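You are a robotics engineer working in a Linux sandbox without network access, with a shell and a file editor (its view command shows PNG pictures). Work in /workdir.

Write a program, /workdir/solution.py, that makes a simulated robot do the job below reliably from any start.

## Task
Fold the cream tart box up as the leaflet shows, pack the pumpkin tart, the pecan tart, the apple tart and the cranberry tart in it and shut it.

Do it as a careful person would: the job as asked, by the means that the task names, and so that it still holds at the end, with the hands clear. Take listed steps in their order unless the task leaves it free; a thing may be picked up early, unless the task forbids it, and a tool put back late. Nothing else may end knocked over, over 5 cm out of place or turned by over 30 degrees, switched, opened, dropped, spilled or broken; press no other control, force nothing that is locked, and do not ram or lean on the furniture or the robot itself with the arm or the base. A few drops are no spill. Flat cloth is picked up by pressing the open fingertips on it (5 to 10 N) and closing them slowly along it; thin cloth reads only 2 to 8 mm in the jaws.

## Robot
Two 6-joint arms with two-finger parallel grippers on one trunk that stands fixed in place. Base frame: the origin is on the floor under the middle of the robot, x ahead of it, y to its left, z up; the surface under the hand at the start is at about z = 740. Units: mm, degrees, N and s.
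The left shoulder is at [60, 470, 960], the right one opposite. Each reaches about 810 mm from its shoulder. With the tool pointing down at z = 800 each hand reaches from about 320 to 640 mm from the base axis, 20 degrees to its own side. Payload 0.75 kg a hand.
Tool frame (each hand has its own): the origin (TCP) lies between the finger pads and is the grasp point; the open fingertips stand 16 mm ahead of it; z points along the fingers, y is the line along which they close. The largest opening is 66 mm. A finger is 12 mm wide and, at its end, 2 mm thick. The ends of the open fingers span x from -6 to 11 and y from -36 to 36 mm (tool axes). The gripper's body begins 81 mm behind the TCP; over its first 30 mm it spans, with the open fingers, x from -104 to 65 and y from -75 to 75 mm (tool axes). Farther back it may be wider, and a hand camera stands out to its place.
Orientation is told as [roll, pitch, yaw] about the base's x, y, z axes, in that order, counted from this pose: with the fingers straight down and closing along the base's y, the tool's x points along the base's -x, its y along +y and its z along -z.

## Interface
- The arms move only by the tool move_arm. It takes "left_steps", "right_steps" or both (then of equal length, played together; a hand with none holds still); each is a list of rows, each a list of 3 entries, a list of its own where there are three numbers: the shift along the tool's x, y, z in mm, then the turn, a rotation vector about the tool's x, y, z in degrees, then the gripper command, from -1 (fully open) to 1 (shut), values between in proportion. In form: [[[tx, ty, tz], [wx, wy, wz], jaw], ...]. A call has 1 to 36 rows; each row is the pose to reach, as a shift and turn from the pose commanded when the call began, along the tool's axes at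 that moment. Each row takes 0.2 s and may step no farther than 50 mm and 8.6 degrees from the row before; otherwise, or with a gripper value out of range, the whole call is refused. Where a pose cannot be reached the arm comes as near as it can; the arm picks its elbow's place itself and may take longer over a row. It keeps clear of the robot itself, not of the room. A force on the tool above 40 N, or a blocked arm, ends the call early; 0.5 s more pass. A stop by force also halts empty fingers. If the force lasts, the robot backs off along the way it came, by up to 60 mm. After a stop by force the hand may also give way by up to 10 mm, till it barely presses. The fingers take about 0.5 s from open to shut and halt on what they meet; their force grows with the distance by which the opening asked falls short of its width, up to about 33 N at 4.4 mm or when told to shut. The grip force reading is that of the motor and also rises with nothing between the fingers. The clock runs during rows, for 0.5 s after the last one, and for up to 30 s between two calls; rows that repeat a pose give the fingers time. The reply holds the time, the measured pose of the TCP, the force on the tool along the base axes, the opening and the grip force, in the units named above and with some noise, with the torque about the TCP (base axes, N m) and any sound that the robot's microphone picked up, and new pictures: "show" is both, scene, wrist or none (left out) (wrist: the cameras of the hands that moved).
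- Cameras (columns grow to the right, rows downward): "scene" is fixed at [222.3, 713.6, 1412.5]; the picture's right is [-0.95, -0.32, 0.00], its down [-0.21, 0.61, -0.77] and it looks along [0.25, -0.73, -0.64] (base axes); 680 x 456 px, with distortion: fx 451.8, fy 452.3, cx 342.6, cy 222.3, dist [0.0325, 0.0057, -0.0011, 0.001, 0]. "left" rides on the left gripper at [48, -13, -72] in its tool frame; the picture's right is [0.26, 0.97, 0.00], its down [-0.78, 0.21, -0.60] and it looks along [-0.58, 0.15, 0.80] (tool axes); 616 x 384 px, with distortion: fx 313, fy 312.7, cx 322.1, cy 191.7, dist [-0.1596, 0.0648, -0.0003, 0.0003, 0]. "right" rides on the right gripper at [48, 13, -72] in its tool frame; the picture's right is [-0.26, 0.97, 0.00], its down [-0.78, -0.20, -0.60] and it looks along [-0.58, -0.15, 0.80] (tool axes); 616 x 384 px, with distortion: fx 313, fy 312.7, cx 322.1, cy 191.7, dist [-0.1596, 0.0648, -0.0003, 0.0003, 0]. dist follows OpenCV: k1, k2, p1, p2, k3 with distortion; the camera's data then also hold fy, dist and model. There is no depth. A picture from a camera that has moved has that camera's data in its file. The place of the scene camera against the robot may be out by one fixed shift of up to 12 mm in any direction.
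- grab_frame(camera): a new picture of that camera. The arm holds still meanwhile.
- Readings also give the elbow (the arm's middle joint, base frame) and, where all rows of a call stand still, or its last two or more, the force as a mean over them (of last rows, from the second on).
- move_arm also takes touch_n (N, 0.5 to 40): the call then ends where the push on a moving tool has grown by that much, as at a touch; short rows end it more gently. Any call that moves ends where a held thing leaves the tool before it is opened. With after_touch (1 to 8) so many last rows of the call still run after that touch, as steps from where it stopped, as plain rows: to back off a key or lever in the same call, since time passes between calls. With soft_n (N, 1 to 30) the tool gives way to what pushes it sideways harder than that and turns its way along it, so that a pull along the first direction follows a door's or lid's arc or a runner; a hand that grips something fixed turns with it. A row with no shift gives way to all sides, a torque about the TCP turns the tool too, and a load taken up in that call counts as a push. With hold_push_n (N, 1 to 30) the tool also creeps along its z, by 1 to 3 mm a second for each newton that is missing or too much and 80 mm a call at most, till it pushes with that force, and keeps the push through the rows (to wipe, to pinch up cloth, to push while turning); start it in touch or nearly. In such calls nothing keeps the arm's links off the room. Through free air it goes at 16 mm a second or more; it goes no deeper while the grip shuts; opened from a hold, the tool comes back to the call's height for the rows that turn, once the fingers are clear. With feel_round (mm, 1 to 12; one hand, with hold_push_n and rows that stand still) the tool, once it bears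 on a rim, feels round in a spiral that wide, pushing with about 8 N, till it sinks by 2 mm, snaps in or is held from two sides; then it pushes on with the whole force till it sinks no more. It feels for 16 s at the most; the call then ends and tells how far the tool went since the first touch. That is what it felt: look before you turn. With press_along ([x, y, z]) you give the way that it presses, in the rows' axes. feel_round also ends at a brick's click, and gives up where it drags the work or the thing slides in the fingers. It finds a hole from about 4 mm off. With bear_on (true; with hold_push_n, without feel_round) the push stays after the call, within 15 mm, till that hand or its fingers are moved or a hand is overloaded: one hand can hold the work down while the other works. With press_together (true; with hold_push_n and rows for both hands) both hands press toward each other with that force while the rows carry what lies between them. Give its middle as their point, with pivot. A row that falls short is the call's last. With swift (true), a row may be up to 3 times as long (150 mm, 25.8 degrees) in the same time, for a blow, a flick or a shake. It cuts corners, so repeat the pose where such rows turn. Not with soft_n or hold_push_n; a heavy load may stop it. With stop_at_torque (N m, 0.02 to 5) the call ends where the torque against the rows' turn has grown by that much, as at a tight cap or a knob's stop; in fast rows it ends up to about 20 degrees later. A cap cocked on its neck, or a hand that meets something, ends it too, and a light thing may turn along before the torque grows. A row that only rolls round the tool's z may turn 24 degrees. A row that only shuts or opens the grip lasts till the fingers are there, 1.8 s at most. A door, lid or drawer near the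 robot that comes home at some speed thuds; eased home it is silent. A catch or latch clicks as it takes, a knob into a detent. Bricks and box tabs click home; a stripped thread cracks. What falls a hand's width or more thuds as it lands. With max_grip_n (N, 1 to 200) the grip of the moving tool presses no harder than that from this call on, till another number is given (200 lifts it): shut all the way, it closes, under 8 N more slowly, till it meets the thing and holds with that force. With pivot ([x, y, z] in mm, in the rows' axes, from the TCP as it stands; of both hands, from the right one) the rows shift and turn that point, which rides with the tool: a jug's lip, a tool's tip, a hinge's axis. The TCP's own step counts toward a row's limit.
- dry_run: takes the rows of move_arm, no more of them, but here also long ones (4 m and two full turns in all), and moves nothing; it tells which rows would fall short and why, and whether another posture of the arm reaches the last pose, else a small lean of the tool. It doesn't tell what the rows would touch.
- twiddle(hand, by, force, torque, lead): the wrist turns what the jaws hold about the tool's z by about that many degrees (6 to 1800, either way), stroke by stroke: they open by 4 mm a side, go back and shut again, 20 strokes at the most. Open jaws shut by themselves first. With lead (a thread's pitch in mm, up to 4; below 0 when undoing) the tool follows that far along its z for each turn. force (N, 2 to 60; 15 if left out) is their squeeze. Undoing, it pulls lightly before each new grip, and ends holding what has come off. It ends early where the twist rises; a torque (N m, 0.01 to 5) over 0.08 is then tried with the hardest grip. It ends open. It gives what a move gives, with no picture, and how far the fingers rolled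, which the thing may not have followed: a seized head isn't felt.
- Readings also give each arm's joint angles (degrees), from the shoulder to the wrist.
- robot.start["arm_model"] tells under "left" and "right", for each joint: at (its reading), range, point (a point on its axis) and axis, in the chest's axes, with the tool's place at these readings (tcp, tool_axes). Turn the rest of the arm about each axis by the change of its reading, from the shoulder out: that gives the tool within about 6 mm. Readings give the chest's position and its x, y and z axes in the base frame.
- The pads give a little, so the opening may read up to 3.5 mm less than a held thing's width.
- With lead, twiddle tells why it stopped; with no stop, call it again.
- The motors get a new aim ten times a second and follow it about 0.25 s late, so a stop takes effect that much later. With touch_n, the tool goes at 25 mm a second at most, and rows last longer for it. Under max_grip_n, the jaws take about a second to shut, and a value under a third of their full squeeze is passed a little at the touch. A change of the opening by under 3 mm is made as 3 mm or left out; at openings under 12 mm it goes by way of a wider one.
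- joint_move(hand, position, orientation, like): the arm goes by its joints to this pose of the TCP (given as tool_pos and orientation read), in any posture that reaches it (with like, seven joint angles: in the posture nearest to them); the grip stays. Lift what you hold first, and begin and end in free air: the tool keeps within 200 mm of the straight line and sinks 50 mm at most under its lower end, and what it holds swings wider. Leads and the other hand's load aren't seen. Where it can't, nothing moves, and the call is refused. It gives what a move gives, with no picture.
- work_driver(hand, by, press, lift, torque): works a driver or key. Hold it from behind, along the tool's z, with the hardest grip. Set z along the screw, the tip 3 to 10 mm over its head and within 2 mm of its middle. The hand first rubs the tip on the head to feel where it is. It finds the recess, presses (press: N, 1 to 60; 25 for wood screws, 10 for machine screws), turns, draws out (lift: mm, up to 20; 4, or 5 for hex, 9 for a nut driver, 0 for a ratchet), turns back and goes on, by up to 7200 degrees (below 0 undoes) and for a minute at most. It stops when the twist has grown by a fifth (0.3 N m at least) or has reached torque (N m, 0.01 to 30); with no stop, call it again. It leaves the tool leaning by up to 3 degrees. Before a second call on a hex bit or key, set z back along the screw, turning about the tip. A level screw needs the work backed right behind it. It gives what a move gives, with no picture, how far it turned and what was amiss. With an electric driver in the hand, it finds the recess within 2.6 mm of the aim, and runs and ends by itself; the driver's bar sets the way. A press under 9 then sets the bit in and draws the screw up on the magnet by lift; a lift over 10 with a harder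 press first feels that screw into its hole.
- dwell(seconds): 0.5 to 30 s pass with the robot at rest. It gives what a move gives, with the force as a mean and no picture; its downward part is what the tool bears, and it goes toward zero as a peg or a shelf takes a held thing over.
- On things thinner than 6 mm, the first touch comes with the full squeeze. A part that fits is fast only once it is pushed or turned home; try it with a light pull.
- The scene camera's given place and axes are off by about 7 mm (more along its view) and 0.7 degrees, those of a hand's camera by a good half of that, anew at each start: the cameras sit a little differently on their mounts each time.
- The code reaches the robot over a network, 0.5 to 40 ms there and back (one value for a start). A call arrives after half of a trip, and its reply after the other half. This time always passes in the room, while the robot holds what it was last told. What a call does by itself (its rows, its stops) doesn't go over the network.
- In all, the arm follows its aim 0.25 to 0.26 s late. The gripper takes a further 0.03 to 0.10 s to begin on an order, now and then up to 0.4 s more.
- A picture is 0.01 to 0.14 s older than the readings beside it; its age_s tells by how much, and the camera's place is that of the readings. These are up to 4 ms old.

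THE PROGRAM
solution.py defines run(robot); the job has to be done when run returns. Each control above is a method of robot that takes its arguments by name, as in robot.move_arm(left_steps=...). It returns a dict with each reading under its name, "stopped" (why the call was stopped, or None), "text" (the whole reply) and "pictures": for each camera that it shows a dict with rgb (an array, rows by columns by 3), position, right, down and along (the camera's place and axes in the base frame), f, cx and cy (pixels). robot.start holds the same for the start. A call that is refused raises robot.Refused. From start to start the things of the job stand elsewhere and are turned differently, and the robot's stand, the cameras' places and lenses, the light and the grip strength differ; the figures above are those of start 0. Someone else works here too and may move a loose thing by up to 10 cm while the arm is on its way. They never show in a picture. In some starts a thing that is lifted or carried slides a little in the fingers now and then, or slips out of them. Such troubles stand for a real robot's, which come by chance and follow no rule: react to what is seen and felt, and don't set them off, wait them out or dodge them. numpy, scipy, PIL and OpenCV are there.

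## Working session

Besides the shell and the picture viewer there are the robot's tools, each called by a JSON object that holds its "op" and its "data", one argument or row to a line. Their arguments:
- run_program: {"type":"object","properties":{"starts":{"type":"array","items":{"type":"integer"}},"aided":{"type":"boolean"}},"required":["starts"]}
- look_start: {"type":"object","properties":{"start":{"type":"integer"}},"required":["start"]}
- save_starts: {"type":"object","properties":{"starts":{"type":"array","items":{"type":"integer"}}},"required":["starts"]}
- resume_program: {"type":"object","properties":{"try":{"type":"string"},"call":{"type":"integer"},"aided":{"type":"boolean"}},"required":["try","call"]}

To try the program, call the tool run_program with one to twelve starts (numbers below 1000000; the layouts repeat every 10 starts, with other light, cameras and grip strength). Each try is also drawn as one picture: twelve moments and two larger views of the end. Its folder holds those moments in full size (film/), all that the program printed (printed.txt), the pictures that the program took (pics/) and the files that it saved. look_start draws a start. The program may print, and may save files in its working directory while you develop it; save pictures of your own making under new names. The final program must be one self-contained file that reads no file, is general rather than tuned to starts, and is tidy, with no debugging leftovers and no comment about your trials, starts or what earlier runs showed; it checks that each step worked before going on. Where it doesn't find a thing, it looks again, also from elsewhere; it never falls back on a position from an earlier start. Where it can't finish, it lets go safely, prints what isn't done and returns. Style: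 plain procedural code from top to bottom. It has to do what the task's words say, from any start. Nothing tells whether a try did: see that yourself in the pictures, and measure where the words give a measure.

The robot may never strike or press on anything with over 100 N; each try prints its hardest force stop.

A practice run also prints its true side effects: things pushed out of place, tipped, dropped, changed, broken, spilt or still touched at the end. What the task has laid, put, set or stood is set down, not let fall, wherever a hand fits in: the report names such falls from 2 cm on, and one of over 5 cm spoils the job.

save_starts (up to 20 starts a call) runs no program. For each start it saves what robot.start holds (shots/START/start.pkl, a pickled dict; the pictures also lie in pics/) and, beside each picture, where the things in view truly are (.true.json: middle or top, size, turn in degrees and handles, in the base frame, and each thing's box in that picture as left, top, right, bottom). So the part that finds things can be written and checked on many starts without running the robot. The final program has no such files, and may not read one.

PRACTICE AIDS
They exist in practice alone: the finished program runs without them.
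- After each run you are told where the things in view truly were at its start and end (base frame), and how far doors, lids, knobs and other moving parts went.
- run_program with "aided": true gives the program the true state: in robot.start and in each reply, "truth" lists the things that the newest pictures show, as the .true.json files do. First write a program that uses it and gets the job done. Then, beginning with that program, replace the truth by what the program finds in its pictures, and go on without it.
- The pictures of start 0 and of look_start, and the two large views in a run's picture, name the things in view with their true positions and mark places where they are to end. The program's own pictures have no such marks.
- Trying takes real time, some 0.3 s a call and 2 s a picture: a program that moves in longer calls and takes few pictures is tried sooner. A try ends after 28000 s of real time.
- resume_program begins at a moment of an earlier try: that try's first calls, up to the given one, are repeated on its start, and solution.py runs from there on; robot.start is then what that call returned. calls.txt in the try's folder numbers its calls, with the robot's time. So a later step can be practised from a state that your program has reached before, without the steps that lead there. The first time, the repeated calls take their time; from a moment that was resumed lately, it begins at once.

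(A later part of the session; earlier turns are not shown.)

```bash
cd /workdir && cat src/c_see.py
```

```text
# ---------------------------------------------------------------- pictures

FINGER_OUTLINES = {
    'left': ([(0, 110), (222, 92), (224, 135), (96, 384), (0, 384)], [(414, 180), (434, 148), (616, 262), (616, 384), (450, 384)]),
    'right': ([(0, 272), (222, 147), (243, 176), (200, 384), (0, 384)], [(420, 95), (616, 113), (616, 384), (545, 384), (420, 135)])}


def make_view(camera, picture):
    """A picture with what is needed to compare it with the model. The jaws are open in all of them."""
    U, _, V = np.linalg.svd(np.column_stack([picture['right'], picture['down'], picture['along']]))
    view = SimpleNamespace(camera=camera, lens=picture, rgb=picture['rgb'].astype(np.float32), slip=np.zeros(6),
                           place=np.array(picture['position'], float), axes=U @ V)
    view.tone = cv2.GaussianBlur(view.rgb[..., 1], (0, 0), 0.7)
    fingers = np.zeros(view.tone.shape, np.uint8)
    for outline in FINGER_OUTLINES.get(camera, ()):
        cv2.fillPoly(fingers, [np.array(outline)], 1)
    view.free = cv2.dilate(fingers, np.ones((17, 17))) == 0
    balls = [arm_balls(hand, joints(hand), opening(hand)) for hand in HANDS if hand != camera]
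    view.balls = [np.concatenate(part) for part in zip(*balls)]
    if camera in HANDS:
        view.read = read_joints(camera)
        p, R = forward(camera, view.read)
        view.place, view.axes = (view.place - p) @ R, R.T @ view.axes
    return view


def photo(camera):
    return make_view(camera, job.robot.grab_frame(camera=camera)['pictures'][camera])


# One vector holds all that is fitted: the box's place, its hinges, and for each arm the joints'
# zero errors, the shoulder's shift and the camera's shift and turn on its mount.
HINGES = list(PANELS)[1:]
POSE, ANGLES = slice(0, 3), slice(3, 3 + len(HINGES))
FIXES = {hand: slice(ANGLES.stop + 15 * k, ANGLES.stop + 15 * (k + 1)) for k, hand in enumerate(HANDS)}


def state():
    pose = np.zeros(3) if job.pose is None else job.pose
    return np.r_[pose, [job.angles[name] for name in HINGES],
                 np.concatenate([np.r_[arm[hand].offset, arm[hand].shift, arm[hand].mount] for hand in HANDS])]


def adopt(x):
    job.pose, job.angles = x[POSE].copy(), dict(zip(HINGES, x[ANGLES]))


def camera_pose(view, x):
    place, axes, fix = view.place, view.axes, view.slip
    if view.camera in HANDS:
        offset, base, mount = np.split(x[FIXES[view.camera]], [6, 9])
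        p, R = forward(view.camera, view.read + offset)
        place, axes, fix = p + base + R @ place, R @ axes, fix + mount
    return place + axes @ fix[:3], axes @ spin(fix[3:])


def project(view, camera, points):
    """Pixels of these points; those behind or far beside the camera fall outside the picture."""
    local, lens = (points - camera[0]) @ camera[1], view.lens
    x, y = np.moveaxis(local[..., :2] / np.maximum(local[..., 2:], 1e-3), -1, 0)
    k1, k2, p1, p2, _ = lens['dist']
    r2 = np.minimum(x * x + y * y, 3)
    radial = 1 + k1 * r2 + k2 * r2 * r2
    return np.stack([lens['f'] * (x * radial + 2 * p1 * x * y + p2 * r2) + lens['cx'],
                     lens['fy'] * (y * radial + 2 * p2 * x * y + p1 * r2) + lens['cy']], -1)


def pick_pixels(image, pixels):
    """The image's values at these pixels, zero outside it."""
    flat = np.clip(pixels, -9, 9999).astype(np.float32).reshape(-1, 2)
    padded = np.concatenate([flat, np.zeros((1024 - len(flat) % 1024, 2), np.float32)]).reshape(-1, 1024, 2)
    values = cv2.remap(image.astype(np.float32, copy=False), padded, None, cv2.INTER_LINEAR)
    return values.reshape(-1, *image.shape[2:])[:len(flat)].reshape(pixels.shape[:-1] + image.shape[2:])


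def in_sight(view, camera, points, blocks=()):
    """Whether the points are in the picture and not behind fingers, an arm or one of the blocks."""
    pixels, rays = project(view, camera, points), points - camera[0]
    height, width = view.free.shape
    seen = (pick_pixels(view.free, pixels) > 0.99) & (np.abs(pixels - [width / 2, height / 2]) < [width / 2 - 4, height / 2 - 4]).all(-1)
    middles, radii = view.balls[0] - camera[0], view.balls[1]
    length2, along = (rays ** 2).sum(-1, keepdims=True), rays @ middles.T
    t = np.clip(along / length2, 0, 1)
    seen &= ((middles ** 2).sum(-1) - 2 * t * along + t * t * length2 > (radii + 6) ** 2).all(-1)
    for R, middle, half in [PLATFORM, *blocks]:
        start, rate = (camera[0] - middle) @ R, rays @ R + 1e-9
        near, far = (-half * np.sign(rate) - start) / rate, (half * np.sign(rate) - start) / rate
        seen &= np.maximum(near.max(-1), 0) > np.minimum(far.min(-1), 1)
    return seen


# ---------------------------------------------------------------- fitting the box's edges

def lay_edges():
    """Points along the cut edges and the creases of the flat blank."""
    rows = []

    def along(k, a, b, crease):
        length = np.linalg.norm(b - a)
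        count = int((length - 4) / 4)
        for t in (np.arange(count) + 0.5) / max(count, 1):
            rows.append((k, crease, *(a + (b - a) * (2 + t * (length - 4)) / length), *((b - a) / length)))

    for k, (name, panel) in enumerate(PANELS.items()):
        children = [p for p in PANELS.values() if p.parent == name]
        for a, b in zip(panel.outline, np.roll(panel.outline, -1, 0)):
            def on_hinge(p):
                return abs((a - p.hinge) @ p.outward) < 0.1 and abs((b - p.hinge) @ p.outward) < 0.1
            if not any(on_hinge(child) for child in children):
                along(k, a, b, on_hinge(panel))
    for x in (-45.5, 45.5):
        slot = np.array([(x - 18.5, -76.3, 0), (x - 18.5, -71.9, 0), (x + 18.5, -71.9, 0), (x + 18.5, -76.3, 0)])
        for a, b in zip(slot, np.roll(slot, -1, 0)):
            along(0, a, b, False)
    rows = np.array(rows)
    rows = rows[(rows[:, 3] > -186) | (np.abs(np.abs(rows[:, 2]) - 44) > 20)]
    return SimpleNamespace(panel=rows[:, 0].astype(int), crease=rows[:, 1] > 0, point=rows[:, 2:5], along=rows[:, 5:])


def lineage(name):
    return [name] + lineage(PANELS[name].parent) if name != 'floor' else []


EDGES = lay_edges()
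PARENTS = np.array([list(PANELS).index(panel.parent or 'floor') for panel in PANELS.values()])
CARRIES = np.array([[hinge in lineage(name) for hinge in HINGES] for name in PANELS])


def table_depth(points):
    return points @ job.edge[0] - job.edge[1]


def outline_in(view, x, without=()):
    """The edges that this view should show, each with its pixel and the way from the card across it."""
    camera, (Q, origin) = camera_pose(view, x), frame(x[POSE])
    R, t = (np.array(part) for part in zip(*folded(dict(zip(HINGES, x[ANGLES]))).values()))
    R, t, k = Q @ R, origin + t @ Q.T, EDGES.panel
    points, along = t[k] + np.einsum('nij,nj->ni', R[k], EDGES.point), np.einsum('nij,nj->ni', R[k], EDGES.along)
    normal, sight = R[k, :, 2], unit(camera[0] - points)
    out, facing = np.cross(along, normal), (normal * sight).sum(1)
    across = unit(np.cross(along, sight)) * np.sign(facing)[:, None]
    fine = np.abs(facing) > 0.15
    fine &= ~EDGES.crease | (facing * (R[PARENTS[k], :, 2] * sight).sum(1) < -0.03)
    fine &= ~CARRIES[k][:, [HINGES.index(name) for name in without]].any(1)
    points = points + CARD * np.where(EDGES.crease[:, None], across, normal * np.sign(facing)[:, None])
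    fine &= in_sight(view, camera, points, job.packed)
    k, points, across, out, sight = k[fine], points[fine], across[fine], out[fine], sight[fine]
    hidden, backed = np.zeros((2, len(k)), bool)
    for j, panel in enumerate(PANELS.values()):
        eye, rays = (camera[0] - t[j]) @ R[j], (points + 2 * across - camera[0]) @ R[j]
        reach = -eye[2] / (rays[:, 2] + 1e-9)
        hit = eye + rays * reach[:, None]
        inward = unit(np.cross(Z, np.roll(panel.outline, -1, 0) - panel.outline))
        depth = (hit @ inward.T - (panel.outline * inward).sum(1)).min(1)
        gap = (1 - reach) * np.linalg.norm(rays, axis=1)
        hidden |= (depth > -1.5) & (gap > 1) & (reach > 0) & (k != j)
        backed |= (depth > 0) & (gap <= 1) & (k != j)
    pixels = project(view, camera, points)
    crisp = ~backed | (~EDGES.crease[fine] & ((out * sight).sum(1) > 0.3))
    ground = points - sight * ((points[:, 2] - TABLE) / np.maximum(sight[:, 2], 0.05))[:, None]
    crisp &= (table_depth(ground) > 0) & (distance(ground, job.fixed) > 0)
    edges = dict(panel=k, points=points, pixels=pixels, crisp=crisp, way=unit(project(view, camera, points + 0.1 * across) - pixels))
    tangent = unit(project(view, camera, points + 0.1 * along[fine]) - pixels)
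    edges['way'] = unit(edges['way'] - tangent * (edges['way'] * tangent).sum(1, keepdims=True))
    return SimpleNamespace(camera=camera, R=R, t=t, **{name: value[~hidden] for name, value in edges.items()})


def seek_edges(view, edges, radius):
    """How far across each edge the picture steps from light to dark, and how clearly (0 to 1)."""
    s = np.arange(-radius - 1, radius + 1.01, 0.25)
    pixels = edges.pixels[:, None] + edges.way[:, None] * s[:, None]
    side = edges.way[:, None, ::-1] * [1.5, -1.5]
    tone = sum(pick_pixels(view.tone, pixels + k * side) for k in (-1, 0, 1))
    step = (tone[:, :-8] - tone[:, 8:]) / (tone.max(1, keepdims=True) + 30)
    step = np.where(edges.crisp[:, None], step, 2 * np.abs(step)) * (pick_pixels(view.free, pixels)[:, 4:-4] > 0.99)
    peak = np.zeros_like(step)
    peak[:, 1:-1] = step[:, 1:-1] * (step[:, 1:-1] >= step[:, :-2]) * (step[:, 1:-1] > step[:, 2:])
    best = (np.minimum(peak, 0.2 + 0.3 * peak) * (1 - 0.5 * (s[4:-4] / radius) ** 2)).argmax(1)
    return s[4:-4][best], np.clip((peak[np.arange(len(best)), best] - 0.05) / 0.12, 0, 1)


def pixel_rates(view, x, edges):
    """How the edges' pixels move with each entry of the state and with the view's own slip."""
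    P, (place, axes) = edges.points, edges.camera

    def about(axis, point):
        return np.radians(np.cross(axis, P - point))

    moves = np.zeros((len(P), 3, len(x) + 6))
    moves[:, :, :2] = np.eye(3)[:, :2]
    moves[:, :, 2] = about(Z, frame(x[POSE])[1])
    for j, name in enumerate(HINGES):
        R, t, panel = edges.R[j + 1], edges.t[j + 1], PANELS[name]
        moves[:, :, ANGLES.start + j] = about(R @ panel.axis, t + R @ panel.hinge) * CARRIES[edges.panel, j, None]
    moves[:, :, -6:-3] = -axes
    moves[:, :, -3:] = np.stack([-about(axis, place) for axis in axes.T], -1)
    if view.camera in HANDS:
        first, shoulder = FIXES[view.camera].start, SHOULDER[view.camera]
        joint_axes, elbow, wrist, _ = chain(view.camera, view.read + x[first:first + 6])
        for j, (axis, point) in enumerate(zip(joint_axes, (shoulder, shoulder, elbow, wrist, wrist, wrist))):
            moves[:, :, first + j] = -about(axis, point + x[first + 6:first + 9])
        moves[:, :, first + 6:first + 9] = -np.eye(3)
        moves[:, :, first + 9:first + 15] = moves[:, :, -6:]
    return np.stack([project(view, edges.camera, P + 0.1 * e) - edges.pixels for e in np.eye(3)], -1) * 10 @ moves


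SLIP = np.array([0.5, 0.5, 0.5, 0.12, 0.12, 0.12])


def refine(views, x, prior, spread, radii, without=(), slip=SLIP):
    """Pull the model's edges onto those of the pictures; gives the state and how unsure each entry is."""
    n, x = len(x), x.copy()
    weight = 1 / np.maximum(np.r_[spread, np.tile(slip, len(views))], 1e-4) ** 2
    for radius in radii:
        found = []
        for i, view in enumerate(views):
            edges = outline_in(view, x, without)
            offset, clear = seek_edges(view, edges, radius)
            rates = np.einsum('ni,nij->nj', edges.way, pixel_rates(view, x, edges))
            found.append((np.r_[:n, n + 6 * i:n + 6 * i + 6], rates, offset, clear * np.where(edges.crisp, 1, 0.5)))
        away, change = np.r_[x - prior, np.concatenate([view.slip for view in views])], np.zeros(len(weight))
        for scale in (radius, radius / 2, radius / 4, radius / 4):
            H, g = np.diag(weight), -weight * away
            for columns, rates, offset, clear in found:
                w = clear / (1 + ((offset - rates @ change[columns]) / scale) ** 2) ** 2 / 2
                H[np.ix_(columns, columns)] += (rates.T * w) @ rates
                g[columns] += (rates.T * w) @ offset
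            change = np.linalg.solve(H, g)
        x += change[:n]
        for view, step in zip(views, change[n:].reshape(-1, 6)):
            view.slip = view.slip + step
    return x, np.sqrt(np.diag(np.linalg.inv(H))[:n])


def agreement(view, x, without=(), radius=2):
    """For each panel: how many edge points the picture bears out, and how many it should show."""
    edges = outline_in(view, x, without)
    weight = np.where(edges.crisp, 1, 0.4)
    clear = seek_edges(view, edges, radius)[1]
    return np.array([np.bincount(edges.panel, w, len(PANELS)) for w in (clear * weight, weight)])


def merit(views, x, without=(), radius=2):
    return sum(agreement(view, x, without, radius).sum(1) @ [1, -0.4] for view in views)


def slide_outline(view, x, columns, spans, steps, without=()):
    """Try a grid of changes of three entries of the state; gives the few that suit the picture best."""
    edges = outline_in(view, x, without)
    rates = pixel_rates(view, x, edges)[edges.crisp][::2][:, :, columns]
    pixels, way = edges.pixels[edges.crisp][::2], edges.way[edges.crisp][::2]
    tone = cv2.GaussianBlur(np.log(view.tone + 10), (0, 0), 2)
    slope = np.dstack(np.gradient(tone)[::-1]) * view.free[..., None]
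    slope /= np.maximum(np.linalg.norm(slope, axis=2, keepdims=True), 0.06)
    grid = np.array(list(itertools.product(*[np.arange(-a, a + 1e-6, b) for a, b in zip(spans, steps)])))
    slopes = pick_pixels(slope, pixels + np.einsum('nij,gj->gni', rates, grid))
    score, best = (np.maximum(-(slopes * way).sum(-1), 0) ** 3).sum(1), []
    for _ in range(3):
        best.append(grid[score.argmax()])
        score[(np.abs(grid - best[-1]) <= 2.5 * np.array(steps)).all(1)] = -1
    return best
```

```bash
cd /workdir && cat src/d_find.py
```

```text
# ---------------------------------------------------------------- finding things on the table

CELL = 6.0
GRID = np.stack(np.meshgrid(np.arange(0, 1000, CELL), np.arange(-700, 800, CELL), indexing='ij'), -1)
BOARD_TOP = 12.0
WOOD = np.array([108, 76, 58.0])


def at_height(points, height):
    return np.concatenate([points, np.full(points.shape[:-1] + (1,), TABLE + height)], -1)


def colours(view):
    """The picture's colours as logarithms over the colour that the table has in it."""
    if not hasattr(view, 'colours'):
        camera, points = camera_pose(view, state()), at_height(GRID[45:125:2, 40:200:2].reshape(-1, 2), 0)
        logs = np.log(cv2.GaussianBlur(view.rgb, (0, 0), 0.8) + 5)
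        seen = pick_pixels(logs, project(view, camera, points))[in_sight(view, camera, points)]
        table = np.log(WOOD)
        for reach in (0.5, 0.35, 0.25, 0.25):
            away = seen - table
            near = (np.abs(away[:, 1]) < reach) & (np.ptp(away, axis=1) < reach / 2)
            table = np.median(seen[near], 0) if near.sum() > 20 else table
        view.colours = (logs - table).astype(np.float32)
    return view.colours


def not_robot(c):
    return (c[..., 0] > -0.3) | (c[..., 2] - c[..., 0] < 0.3)


def like_card(c):
    return np.clip((c[..., 2] - 0.55) / 0.2, -1, 1) * not_robot(c)


def like_board(c):
    tests = (c[..., 1] - 0.35, 2 * (c[..., 1] - c[..., 2] - 0.03), 2 * (c[..., 0] - c[..., 1] + 0.22))
    return np.clip(np.min(tests, 0) / 0.08, -1, 1) * not_robot(c)


def like_table(c):
    wood = (np.abs(c[..., 1] + 0.1) < 0.5) & (np.abs(c[..., 0] - c[..., 1]) < 0.09) & (np.abs(c[..., 2] - c[..., 1]) < 0.12)
    return np.where(wood, 1.0, -1.0) * not_robot(c)


def plan_view(views, likeness, height, behind=()):
    """What the views show at this height above the table: for each cell, from -1 (unlike) to 1 (like)."""
    points, total, count = at_height(GRID, height), 0, 0
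    for view in views:
        camera = camera_pose(view, state())
        value = pick_pixels(likeness(colours(view)), project(view, camera, points)) * in_sight(view, camera, points, behind)
        total, count = total + value, count + np.abs(value)
    return (total / (count + 0.5)).astype(np.float32)


def search(views, likeness, points, weights, yaws, near=None, keep_off=()):
    """Places (x, y, yaw) where weighted points of a thing suit the views best, with their scores."""
    level = np.round(points[:, 2] / 20).astype(int)
    layers = {k: plan_view(views, likeness, points[level == k, 2].mean()) for k in set(level)}
    scores = np.zeros((len(yaws),) + GRID.shape[:2], np.float32)
    for score, yaw in zip(scores, yaws):
        cells = np.round((points @ turn(Z, yaw).T)[:, :2] / CELL).astype(int)
        for k, layer in layers.items():
            corner = np.minimum(cells[level == k].min(0), 0)
            kernel = np.zeros(np.maximum(cells[level == k].max(0), 0) - corner + 1, np.float32)
            np.add.at(kernel, tuple((cells[level == k] - corner).T), weights[level == k] / np.abs(weights).sum())
            score += cv2.filter2D(layer, -1, kernel, anchor=(int(-corner[1]), int(-corner[0])), borderType=cv2.BORDER_CONSTANT)
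    if near is not None:
        scores[:, np.linalg.norm(GRID - near[:2], axis=-1) > 180] = -1
    scores[:, distance(at_height(GRID, 0), keep_off) < 0] = -1
    found = []
    for _ in range(3):
        k, i, j = np.unravel_index(scores.argmax(), scores.shape)
        found.append((np.r_[GRID[i, j], yaws[k]], scores[k, i, j]))
        scores[max(k - 3, 0):k + 4, max(i - 4, 0):i + 5, max(j - 4, 0):j + 5] = -1
    return found


def lattice(xs, ys, zs=(0,)):
    return np.stack(np.meshgrid(xs, ys, zs), -1).reshape(-1, 3).astype(float)


def card_points(angles, spacing):
    """Points all over the card, in the box's frame."""
    flat, points = lattice(np.arange(-126, 127, spacing), np.arange(-183, 328, spacing)), []
    for (R, t), panel in zip(folded(angles).values(), PANELS.values()):
        inward = np.cross(Z, np.roll(panel.outline, -1, 0) - panel.outline)
        points.append(t + flat[(flat @ inward.T >= (panel.outline * inward).sum(1)).all(1)] @ R.T)
    return np.vstack(points)


def search_box(views, yaws, near=None):
    card, ground = card_points(job.angles, 9), lattice(np.arange(-210, 211, 6), np.arange(-260, 400, 6))
    away = (np.linalg.norm(ground[:, None, :2] - card[:, :2], axis=-1) - 0.4 * card[:, 2]).min(1)
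    ring = ground[(away > 10) & (away < 28)]
    weights = np.r_[np.full(len(card), 1 / len(card)), np.full(len(ring), -1 / len(ring))]
    return search(views, like_card, np.vstack([card, ring]), weights, yaws, near)


def search_leaflet(views):
    """The leaflet is a sheet that leans back from the middle of its lower edge."""
    def sheet(xs, ups):
        return lattice(xs, ups) @ turn(X, 63).T

    paper = sheet(np.arange(-200, 201, 10), (8, 45, 90, 135, 180, 225))
    around = np.vstack([lattice(np.arange(-230, 231, 10), (-10, -18)), sheet((-245, -235, -225, 225, 235, 245), np.arange(0, 140, 15))])
    weights = np.r_[np.full(len(paper), 1 / len(paper)), np.full(len(around), -1 / len(around))]
    blank = [(R, middle, half + [0, 0, 5]) for R, middle, half in box_blocks()]
    return search(views, like_card, np.vstack([paper, around]), weights, np.arange(-150, 1, 5), keep_off=blank)[0]


def search_board(views, near=None):
    points = lattice(np.arange(-105, 106, 5), np.arange(-120, 121, 5), (BOARD_TOP,))
    outside = (np.abs(points[:, :2]) - [85, 100]).max(1)
    weights = 1.0 * ((outside < -2) & (outside > -18)) - 0.8 * (outside > 4)
    return search(views, like_board, points, weights, np.arange(-90, 90, 3), near)[0]


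def search_table_edge(views, covered):
    """The table's near edge as the direction across it and its distance from the base."""
    wood = plan_view(views, like_table, 0, covered)
    near = np.linalg.norm(GRID - [300, 50], axis=-1) < 480
    best = (-np.inf, None, None)
    for angle in np.arange(-70, 71):
        inward = turn(Z, angle)[:, 0]
        bins = np.clip(GRID[near] @ inward[:2] / CELL, 0, 199).astype(int)
        score = np.correlate(np.bincount(bins, wood[near], 200), np.r_[-np.ones(8), np.ones(8)], 'valid')[15:70]
        best = max(best, (score.max(), inward, (score.argmax() + 23) * CELL), key=lambda found: found[0])
    return best[1:]


# ---------------------------------------------------------------- looking

VIEW_AXES = np.array([turn(turn(Z, heading)[:, 0], lean) @ turn(Z, roll) @ DOWN for roll in range(0, 360, 30)
                      for lean in (0, 15, 30) for heading in range(0, 360 if lean else 1, 45)])


def viewpoints(hand, target, distances):
    """Joint angles, in free air, from which the hand's camera has the target in the open part of its picture."""
    view = job.first_views[hand]
    offsets = [view.place + d * unit(view.axes @ [0, -0.2, 1]) for d in distances]
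    p = np.concatenate([target - VIEW_AXES @ offset for offset in offsets])
    q, room = inverse(hand, p, np.tile(VIEW_AXES, (len(offsets), 1, 1)))
    q = q[0][(room[0] > 12) & (p[:, 2] > TABLE + 100)]
    return q[air(hand, q, other=False) > 45]


def imagine(hand, q):
    """The view that the hand would have at these joint angles, with the other arm parked."""
    view = SimpleNamespace(**vars(job.first_views[hand]))
    view.read, view.slip = q - arm[hand].offset, np.zeros(6)
    view.balls = arm_balls(OTHER[hand], parked(OTHER[hand]), OPEN)
    return view


def information(view, x):
    edges = outline_in(view, x)
    rates = np.einsum('ni,nij->nj', edges.way, pixel_rates(view, x, edges))
    H = (rates.T * np.where(edges.crisp, 0.3, 0.03)) @ rates
    return H[:-6, :-6] - H[:-6, -6:] @ np.linalg.solve(H[-6:, -6:] + np.diag(1 / SLIP ** 2), H[-6:, :-6])


def telling_views(hands, targets, distances, spread, count):
    """One viewpoint after another, each the one that adds most to what the earlier ones tell."""
    x, choices, random = state(), [], np.random.default_rng(job.looks)
    job.looks += 1
    for hand in hands:
        qs = np.vstack([viewpoints(hand, target, distances) for target in targets])
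        choices += [(hand, q, information(imagine(hand, q), x) * np.outer(spread, spread)) for q in random.permutation(qs)[:count]]
    known = np.eye(len(x))
    while choices:
        gains = [np.linalg.slogdet(known + H)[1] - np.abs(q - joints(hand)).max() / 150 for hand, q, H in choices]
        hand, q, H = choices.pop(int(np.argmax(gains)))
        try:
            view = photo_from(hand, q)
        except (Trouble, job.robot.Refused):
            continue
        known += H
        yield view


def park(hand):
    if np.abs(joints(hand) - parked(hand)).max() > 8:
        travel(hand, parked(hand))


def photo_from(hand, q):
    park(OTHER[hand])
    travel(hand, q)
    return still_photo(hand)


def still_photo(hand):
    grip(hand, OPEN) if arm[hand].width < OPEN else None
    wait(0.5)
    return photo(hand)


def on_table(point):
    Q, t = frame(job.pose)
    return t + Q @ point


def share(views, x, without=()):
    """Number of edge points that the views bear out, and their share of those expected."""
    found, expected = sum(agreement(view, x, without).sum(1) for view in views)
    return found, found / (expected + 1)


def line_up(view, x, spans):
    """Turn and shift the camera of one view until it agrees with the flat blank; says whether it does."""
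    view.slip, tries = np.zeros(6), []
    for guess in slide_outline(view, x, [-3, -2, -1], spans, (0.7, 0.7, 2)):
        view.slip = np.r_[0, 0, 0, guess]
        refine([view], x, x, 0 * x, (12, 8, 5, 3), slip=[12, 12, 12, 5, 5, 5])
        tries.append((merit([view], x), view.slip))
        view.slip = np.zeros(6)
    view.slip = max(tries, key=lambda t: t[0])[1]
    found, part = share([view], x)
    return found > 40 and part > 0.6


def calibrate(blank_spread=(25, 25, 4)):
    """Fit both arms' errors and the blank's place to pictures of the flat blank."""
    prior, spread = state(), np.zeros(len(state()))
    spread[POSE] = blank_spread
    for hand in HANDS:
        prior[FIXES[hand]], spread[FIXES[hand]] = 0, [1, 0.5, 0.5, 2, 2, 3, 7, 2, 2, 3, 3, 4, 0.3, 0.3, 0.3]
    x, views = state(), []
    for hand in HANDS:
        wanted, misses = np.zeros(len(x)), 0
        wanted[FIXES[hand]] = spread[FIXES[hand]]
        for view in telling_views([hand], [on_table([0, y, 0]) for y in (-30, 80)], (240, 320), wanted, 120):
            if line_up(view, x, (9, 9, 8)):
                views.append(view)
                x, _ = refine(views, x, prior, spread, (4, 4))
                adopt(x)
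            else:
                misses += 1
            if misses > 3 or sum(v.camera == hand for v in views) == 9:
                break
        if sum(v.camera == hand for v in views) < 9:
            return None
    x, _ = refine(views, x, prior, spread, (3, 3))
    if min(share([view], x)[1] for view in views) < 0.5 or max(np.abs(view.slip / SLIP).max() for view in views) > 6:
        return None
    adopt(x)
    for hand in HANDS:
        arm[hand].offset, arm[hand].shift, arm[hand].mount = np.split(x[FIXES[hand]], [6, 9])
        arm[hand].q = joints(hand)
        arm[hand].p, arm[hand].R = measured(hand)
    return views


def overview():
    views = []
    for hand in HANDS:
        for y in (-30, 260):
            qs = viewpoints(hand, np.array([460, -MIRROR[hand] * y, TABLE]), (430,))
            qs = qs[forward(hand, qs)[0][:, 0] < 400]
            views.append(photo_from(hand, qs[np.abs(qs - parked(hand)).sum(1).argmin()]))
    park(hand)
    return views + [photo('scene')]


def leaflet_blocks(pose):
    Q, t = frame(pose)
    return [block(Q @ turn(X, 63), t, (-215, 0, -10), (215, 300, 4)), block(Q, t, (-215, 0, 0), (215, 195, 20))]


def board_block(pose):
    return block(*frame(pose), (-87, -102, 0), (87, 102, 36))


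def survey(views):
    """Find the blank, the leaflet, the board and the table's edge, and calibrate the arms."""
    for _ in range(4):
        views = views + overview()
        job.pose = search_box(views, np.arange(-180, 180, 4))[0][0]
        job.room = [PLATFORM] + leaflet_blocks(search_leaflet(views)[0])
        close = calibrate()
        if close:
            break
        views = []
    else:
        raise Trouble('the flat blank was not found')
    views = close + views
    leaflet, job.board = leaflet_blocks(search_leaflet(views)[0]), search_board(views)[0]
    job.fixed = [PLATFORM] + leaflet
    job.room = job.fixed + [board_block(job.board)]
    job.edge = search_table_edge(views, [(R, middle, half + 5) for R, middle, half in job.room[1:] + box_blocks()])


def box_spread(ranges, moved):
    spread = np.zeros(len(state()))
    spread[POSE] = moved, moved, moved / 2
    spread[ANGLES] = [np.ptp(ranges[name]) / 3 if name in ranges else 2.5 * (job.angles[name] != 0 and name not in job.locked)
                      for name in HINGES]
    return spread


def place_box(views, prior, ranges, wide):
    """Fit the box's place by the panels whose hinges are known."""
    spread, starts = box_spread({}, 15), [prior]
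    if wide:
        for pose, _ in search_box(views, prior[2] + np.arange(-44, 45, 4), prior):
            starts.append(np.r_[pose, prior[3:]])
    best = (-np.inf, prior)
    for start in starts:
        for view in views:
            view.slip = np.zeros(6)
        view = max(views, key=lambda v: outline_in(v, start, ranges).crisp.sum())
        guesses = slide_outline(view, start, [0, 1, 2], (20, 20, 9), (2, 2, 1.5), ranges)
        for guess in [np.zeros(3)] + guesses:
            x = np.r_[start[POSE] + guess, start[3:]]
            x, _ = refine(views, x, x, spread, (6, 4, 3), ranges)
            best = max(best, (merit(views, x, ranges), x), key=lambda found: found[0])
    return best[1]


def fit_box(views, ranges, wide=False):
    """The state that suits the views, with the hinges named in ranges sought between their limits."""
    prior, spread = state(), box_spread(ranges, 15)
    beam, todo = [place_box(views, prior, ranges, wide)], [name for name in HINGES if name in ranges]
    prior[POSE] = beam[0][POSE]
    for view in views:
        view.slip = np.zeros(6)
    while todo:
        name, tries = todo.pop(0), []
        count, within = (4, np.inf) if name == 'front wall' else (2, 8)      # the front wall shows few edges of its own
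        k, values = ANGLES.start + HINGES.index(name), np.arange(ranges[name][0], ranges[name][1] + 1, 3.0)
        if name == 'wall top':
            continue
        for x in beam:
            trial = np.tile(x, (len(values), 1))
            trial[:, k] = values
            if name == 'inner wall':
                trial[:, k - 1] = np.clip(values * 0.5 + 0.5 * (prior[k - 1] - prior[k]), -10, 90)
                trial[:, k] -= trial[:, k - 1]
            score = np.array([merit(views, t, todo, 3) for t in trial])
            for _ in range(count):
                i = score.argmax()
                t, _ = refine(views, trial[i], prior, spread, (4, 3), todo)
                tries.append((merit(views, t, todo) - ((t[k] - prior[k]) / spread[k]) ** 2 / 2, t))
                score[max(i - 2, 0):i + 3] = -np.inf
        tries.sort(key=lambda found: -found[0])
        beam = [t for m, t in tries[:count] if m == tries[0][0] or (m > tries[0][0] - within and np.abs(t - tries[0][1]).max() > 4)]
    return refine(views, beam[0], prior, spread, (3, 2))


def look(ranges=None, wide=False):
    """Look at the box from as many sides as it takes to know its place and the hinges named in ranges."""
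    ranges, views = ranges or {}, []
    moving = [name for name in HINGES if set(lineage(name)) & set(ranges)] or ['floor']
    places = folded(job.angles)
    middle = np.mean([places[name][1] + places[name][0] @ PANELS[name].outline.mean(0) for name in moving], 0)
    targets = [on_table(middle * t) for t in (0.3, 0.8)]
    for view in telling_views(HANDS, targets, (330,) if wide else (250, 310), box_spread(ranges, 5), 30):
        views.append(view)
        if len(views) < 2:
            continue
        x, unsure = fit_box(views, ranges, wide)
        found, expected = sum(agreement(v, x) for v in views)
        shown = all(found[k] >= 0.45 * expected[k] - 2 for k in range(len(PANELS)))
        if found.sum() > 80 and found.sum() > 0.65 * expected.sum() and (shown or len(views) > 3) and unsure[:2].max() < 1:
            adopt(x)
            return views
        wide = wide or found.sum() < 0.5 * expected.sum()
        if len(views) == 5:
            break
    raise Trouble('the box is not where or as it should be')


def glance(hand, earlier=()):
    """Check from where the hand hovers that the box is still there, and correct its place a little.

    Edges in deep shade may not show, so a doubt that a proper look has just settled is not raised again.
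    """
    views, prior = [*earlier, still_photo(hand)], state()
    x, _ = refine(views, prior, prior, box_spread({}, 2), (7, 4, 3))
    found, expected = agreement(views[-1], x).sum(1)
    if found < 0.4 * expected - 8 or np.abs(x - prior)[POSE].max() > 8:
        if np.abs(job.doubted - job.pose).max() < 4:
            return list(earlier)
        job.doubted = job.pose
        raise Trouble('the box is not where it was')
    if share(views, x)[0] > 25:
        job.pose = x[POSE]
    return views
```

```bash
cd /workdir && cat src/e_plan.py
```

```text
# ---------------------------------------------------------------- laying out a step in the box's frame

ENOUGH = 18.0               # room to spare beyond this counts no more
HOVER = 90.0                # height of the fingertips before and after a step


def shape(angles, changes=()):
    """The box with some hinges changed: where its panels are, and the blocks that they fill."""
    angles = {**angles, **dict(changes)}
    key = tuple(round(float(angles[name]), 1) for name in HINGES)
    if key not in job.cache:
        job.cache[key] = SimpleNamespace(angles=angles, places=folded(angles), blocks=dict(zip(PANELS, panel_blocks(angles))))
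    return job.cache[key]


def hinge_frame(box, name):
    """A hinge's middle, the way out across it, its axis and the normal of the panel that bears it."""
    panel = PANELS[name]
    R, t = box.places[panel.parent]
    return t + R @ panel.hinge, R @ panel.outward, R @ panel.axis, R[:, 2]


def astride(hinge, out, along, flip):
    """Axes of a hand that closes across a hinge and leans outward and along it; finger flip is the outer one."""
    _, outward, axis, normal = hinge
    return turn(axis, -out) @ turn(outward, along) @ tool_axes(-normal, flip * outward)


def standing(R, width, side, point):
    """The TCP's place when this fingertip stands on the point."""
    tips = finger_points(width, side)
    lowest = (tips[tips[:, 2] == 16] @ R[2]).min()
    return np.r_[(point - R @ fingertip(width, side))[:2], point[2] - lowest]


def touching(box, name, flat, R, width, side):
    """The TCP's place when this finger lies against a panel's outside, its tip over a point of the flat blank."""
    (Q, t), outline = box.places[name], PANELS[name].outline[:, :2]
    local = (finger_points(width, side) - fingertip(width, side)) @ R.T @ Q + [*flat, 0]
    over = ((local[:, :2] >= outline.min(0) - 0.5) & (local[:, :2] <= outline.max(0) + 0.5)).all(1)
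    return t + Q @ [*flat, -CARD - local[over, 2].max(initial=0)] - R @ fingertip(width, side)


def spot(p, R, width, box, touches=(), force=NO_FORCE):
    """A waypoint, with the box as it is then and the panels that the fingers may touch."""
    return p, R, width, force, box, touches


def raised(point, height=HOVER):
    p, R, width, _, box, touches = point
    return spot(p + Z * max(0, height - (p + 16 * R[:, 2])[2]), R, width, box, touches)


def slack(way):
    """The same waypoints without a push."""
    return [(p, R, width, NO_FORCE) for p, R, width, *_ in way]


def option(cost, way, **more):
    return SimpleNamespace(cost=cost, way=way, clear=None, **more)


def clearance(choice, things=()):
    """Room between the hand and the table and those parts of the box that it is not to touch."""
    if choice.clear is None:
        choice.clear = ENOUGH
        for p, R, width, _, box, touches in choice.way:
            body, fingers = HAND_POINTS @ R.T + p, finger_points(width)[::2] @ R.T + p
            apart = [b for name, b in box.blocks.items() if name not in touches and name != 'floor']
            choice.clear = min(choice.clear, body[:, 2].min(), distance(body, [*box.blocks.values(), *things]).min(),
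                               3 * distance(fingers, [*apart, *things]).min())
            if choice.clear < 0:
                break
    return choice.clear


def placed(way, pose=None):
    Q, t = frame(job.pose if pose is None else pose)
    return [(t + Q @ p, Q @ R, width, Q @ force) for p, R, width, force, *_ in way]


def go(hand, way, **options):
    move(hand, placed(way), **options)


def reach_room(hand, choices, poses, room, stride=1):
    """For each place of the box and each choice: the room to the arm's limits and to the things around."""
    keys = sorted({*range(0, len(choices[0].way), stride), 1, len(choices[0].way) - 2, len(choices[0].way) - 1})
    P, R, width = (np.array([[c.way[k][i] for k in keys] for c in choices]) for i in range(3))
    tips = P[:, :, None] + np.stack([16 * R[..., 2] + s * width[..., None] / 2 * R[..., 1] for s in (-1, 1)], 2)
    balls = np.concatenate([P[:, :, None] + HAND_BALLS[[0, 4, 7, 9, 10], :3] @ np.swapaxes(R, -1, -2), tips], 2)
    radii = np.r_[HAND_BALLS[[0, 4, 7, 9, 10], 3], 5, 5]
    rooms, postures = np.zeros((2, len(poses), len(choices)))
    for i, (Q, t) in enumerate(zip(*frame(poses))):
        q, free = inverse(hand, t + P @ Q.T, Q @ R)
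        free = np.where(np.abs(np.diff(q, axis=2)).max((2, 3), initial=0) > 110, -99, free.min(2)) - [[0], [1]]
        free, postures[i] = np.minimum(free.max(0), ENOUGH), np.minimum(free, ENOUGH - np.array([[0], [1]])).argmax(0)
        points = t + balls[free > 0] @ Q.T
        near = (distance(points, room) - radii).min((1, 2)) - 5
        borne = np.where(points[:, :, -2:, 2] < TABLE + 7, table_depth(points[:, :, -2:]), 99).min((1, 2))
        free[free > 0] = np.minimum(free[free > 0], np.minimum(near, borne))
        rooms[i] = free
    return rooms, postures.astype(int)


def swept(way):
    balls = [hand_balls(p, R, width) for p, R, width, *_ in way]
    return [np.concatenate(part) for part in zip(*balls)]


def hold_choices(spots, boxes):
    """Ways to press the shut fingers on the floor while the box goes through these shapes."""
    choices = []
    blocks = [b for box in boxes for name, b in box.blocks.items() if name != 'floor' and b[1][2] > 4]
    for (k, (x, y)), lean, roll in itertools.product(enumerate(spots), (12, 26, 40), (0, 90, 180, 270)):
        for heading in range(0, 360, 30):
            R = turn(Z, heading) @ turn(Y, lean) @ turn(Z, roll) @ DOWN
            down = spot(standing(R, 0, 0, np.array([x, y, 2 * CARD])), R, 0, boxes[0])
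            choices.append(option(1.5 * k + lean / 15, [raised(down), down]))
    middles, radii = (np.array(part) for part in zip(*[hand_balls(*c.way[1][:3]) for c in choices]))
    for choice, gap in zip(choices, (distance(middles, blocks) - radii).min(1)):
        choice.clear = min(2 * gap, ENOUGH)
    return [c for c in choices if c.clear > 0]


HOLDING = ((slice(None), slice(-1, None)), (slice(0, 1), slice(None)), (slice(-1, None), slice(None)))


def task(work, helps=(), hands=HANDS, things=(), together=HOLDING):
    """The choices for the working hand and for the one that helps, with the gaps between them.

    helps are choices or spots on the floor to hold; together pairs the parts of two ways that run at once.
    """
    work = [c for c in work if clearance(c, things) > 0]
    if not work:
        raise Trouble('the fingers have no room')
    boxes, gaps = list({id(point[4]): point[4] for point in work[0].way}.values()), 1e3
    if helps:
        helps = [c for c in (helps if hasattr(helps[0], 'way') else hold_choices(helps, boxes[::2] + boxes[-1:])) if clearance(c) > 0]
        if not helps:
            raise Trouble('the helping hand has no room')
        for mine, theirs in together:
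            middles, radii = zip(*[swept(c.way[theirs]) for c in helps])
            gaps = np.minimum(gaps, [ball_gap((np.array(middles), radii[0]), swept(c.way[mine])) for c in work])
    return SimpleNamespace(work=work, helps=helps, gaps=gaps, boxes=boxes, hands=hands)


def standing_room(boxes, poses, room):
    """Room between the box and the things around it, and how far it is from hanging over the table's edge."""
    Q, t = frame(poses)
    points = np.vstack([t0 + np.linspace(panel.outline, np.roll(panel.outline, -1, 0), 4, endpoint=False).reshape(-1, 3) @ R.T
                        for box in boxes for (R, t0), panel in zip(box.places.values(), PANELS.values())])
    _, kept = np.unique(np.round(points / 14), axis=0, return_index=True)
    return np.minimum(distance(t[:, None] + points[kept] @ np.swapaxes(Q, 1, 2), room).min(1), table_depth(t) - 65)


def rate(plan, poses, stride=1):
    """For each place of the box the score of each hand's choices: room to spare, less their cost."""
    scores = {}
    for hand in plan.hands:
        room, posture = reach_room(hand, plan.work, poses, job.room, stride)
        room = np.minimum(room, [c.clear for c in plan.work])
        score = np.where(room > 0, room - [c.cost for c in plan.work], -99)[..., None]
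        help_posture = None
        if plan.helps:
            live = (room > 0).any(1)
            helped, help_posture = np.zeros((2, len(poses), len(plan.helps)), int)
            if live.any():
                helped[live], help_posture[live] = reach_room(OTHER[hand], plan.helps, poses[live], job.room, stride)
            helped = np.minimum(helped, [c.clear for c in plan.helps]).astype(np.float32)
            pair = np.minimum(helped[:, None], (plan.gaps - 2).astype(np.float32))
            extra = np.where(pair > 0, (pair - ENOUGH) / 2 - np.float32([c.cost for c in plan.helps]), -99)
            score = score + (extra if stride == 1 else extra.max(2, keepdims=True))
        scores[hand] = (score, posture, help_posture)
    return scores


def joints_along(hand, way, posture):
    return inverse(hand, *(np.array(part) for part in list(zip(*placed(way)))[:2]))[0][posture]


def choose(plan):
    """The hand, its way and the helping hand's way that suit the box's present place best."""
    ranked = []
    for hand, (score, posture, help_posture) in rate(plan, job.pose[None]).items():
        for k in np.argsort(-score[0], axis=None)[:60]:
            i, j = np.unravel_index(k, score[0].shape)
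            if score[0, i, j] > -40:
                ranked.append((score[0, i, j], hand, i, j, posture[0, i], plan.helps and help_posture[0, j]))
    for _, hand, i, j, posture, help_posture in sorted(ranked, key=lambda r: -r[0]):
        work, other = plan.work[i], OTHER[hand]
        chosen = SimpleNamespace(**vars(work), hand=hand, posture=posture, help=None, help_posture=help_posture)
        if not plan.helps:
            return chosen
        chosen.help = plan.helps[j].way
        mine = arm_balls(hand, joints_along(hand, work.way, posture), 0)
        theirs = arm_balls(other, joints_along(other, chosen.help, help_posture)[-1], 0)
        if min(ball_gap((mine[0][:, -5:], mine[1][-5:]), theirs).min(), ball_gap(mine, (theirs[0][-5:], theirs[1][-5:])).min()) > 10:
            return chosen
    raise Trouble('no hand reaches')


def hover(hand, way, posture):
    travel(hand, joints_along(hand, way[:1], posture)[0])


def get_ready(chosen):
    """Bring the working hand over its start and have the other one hold the box down."""
    hand, other = chosen.hand, OTHER[chosen.hand]
    if chosen.help is None:
        park(other)
    hover(hand, chosen.way, chosen.posture)
    views = []
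    if chosen.help:
        job.holder = hand
        hover(other, chosen.help, chosen.help_posture)
        job.holder = other
        views = glance(other)
        p, R, *_ = chosen.help[-1]
        go(other, [chosen.help[0], (p + 15 * Z, R, 0, NO_FORCE)], step=30)
        go(other, [(p + 2 * Z, R, 0, NO_FORCE), (p, R, 0, -25 * Z)], step=8, rest=1, newtons=7)
    glance(hand, views)
    grip(hand, chosen.way[0][2])


def lift_off(hand, height=HOVER, back=0.0):
    """Ease the push, draw the fingers back and raise them, leaning toward the shoulder if the arm is too short."""
    a = arm[hand]
    if a.force.any():
        move(hand, [(None, None, None, NO_FORCE)], newtons=13)
    p = a.p - back * a.R[:, 2]
    up = max(0, TABLE + height - (p + 16 * a.R[:, 2])[2])
    tops = [p + up * (Z + k * unit((SHOULDER[hand] - p) * [1, 1, 0])) for k in (0, 0.2, 0.4, 0.7, 1)]
    top = next((top for top in tops if nearest_joints(hand, top, a.R, a.q)[1] > 0), tops[0])
    move(hand, [(p,), (top,)], step=30)


def let_go():
    if job.holder:
        lift_off(job.holder)
    job.holder = None
```

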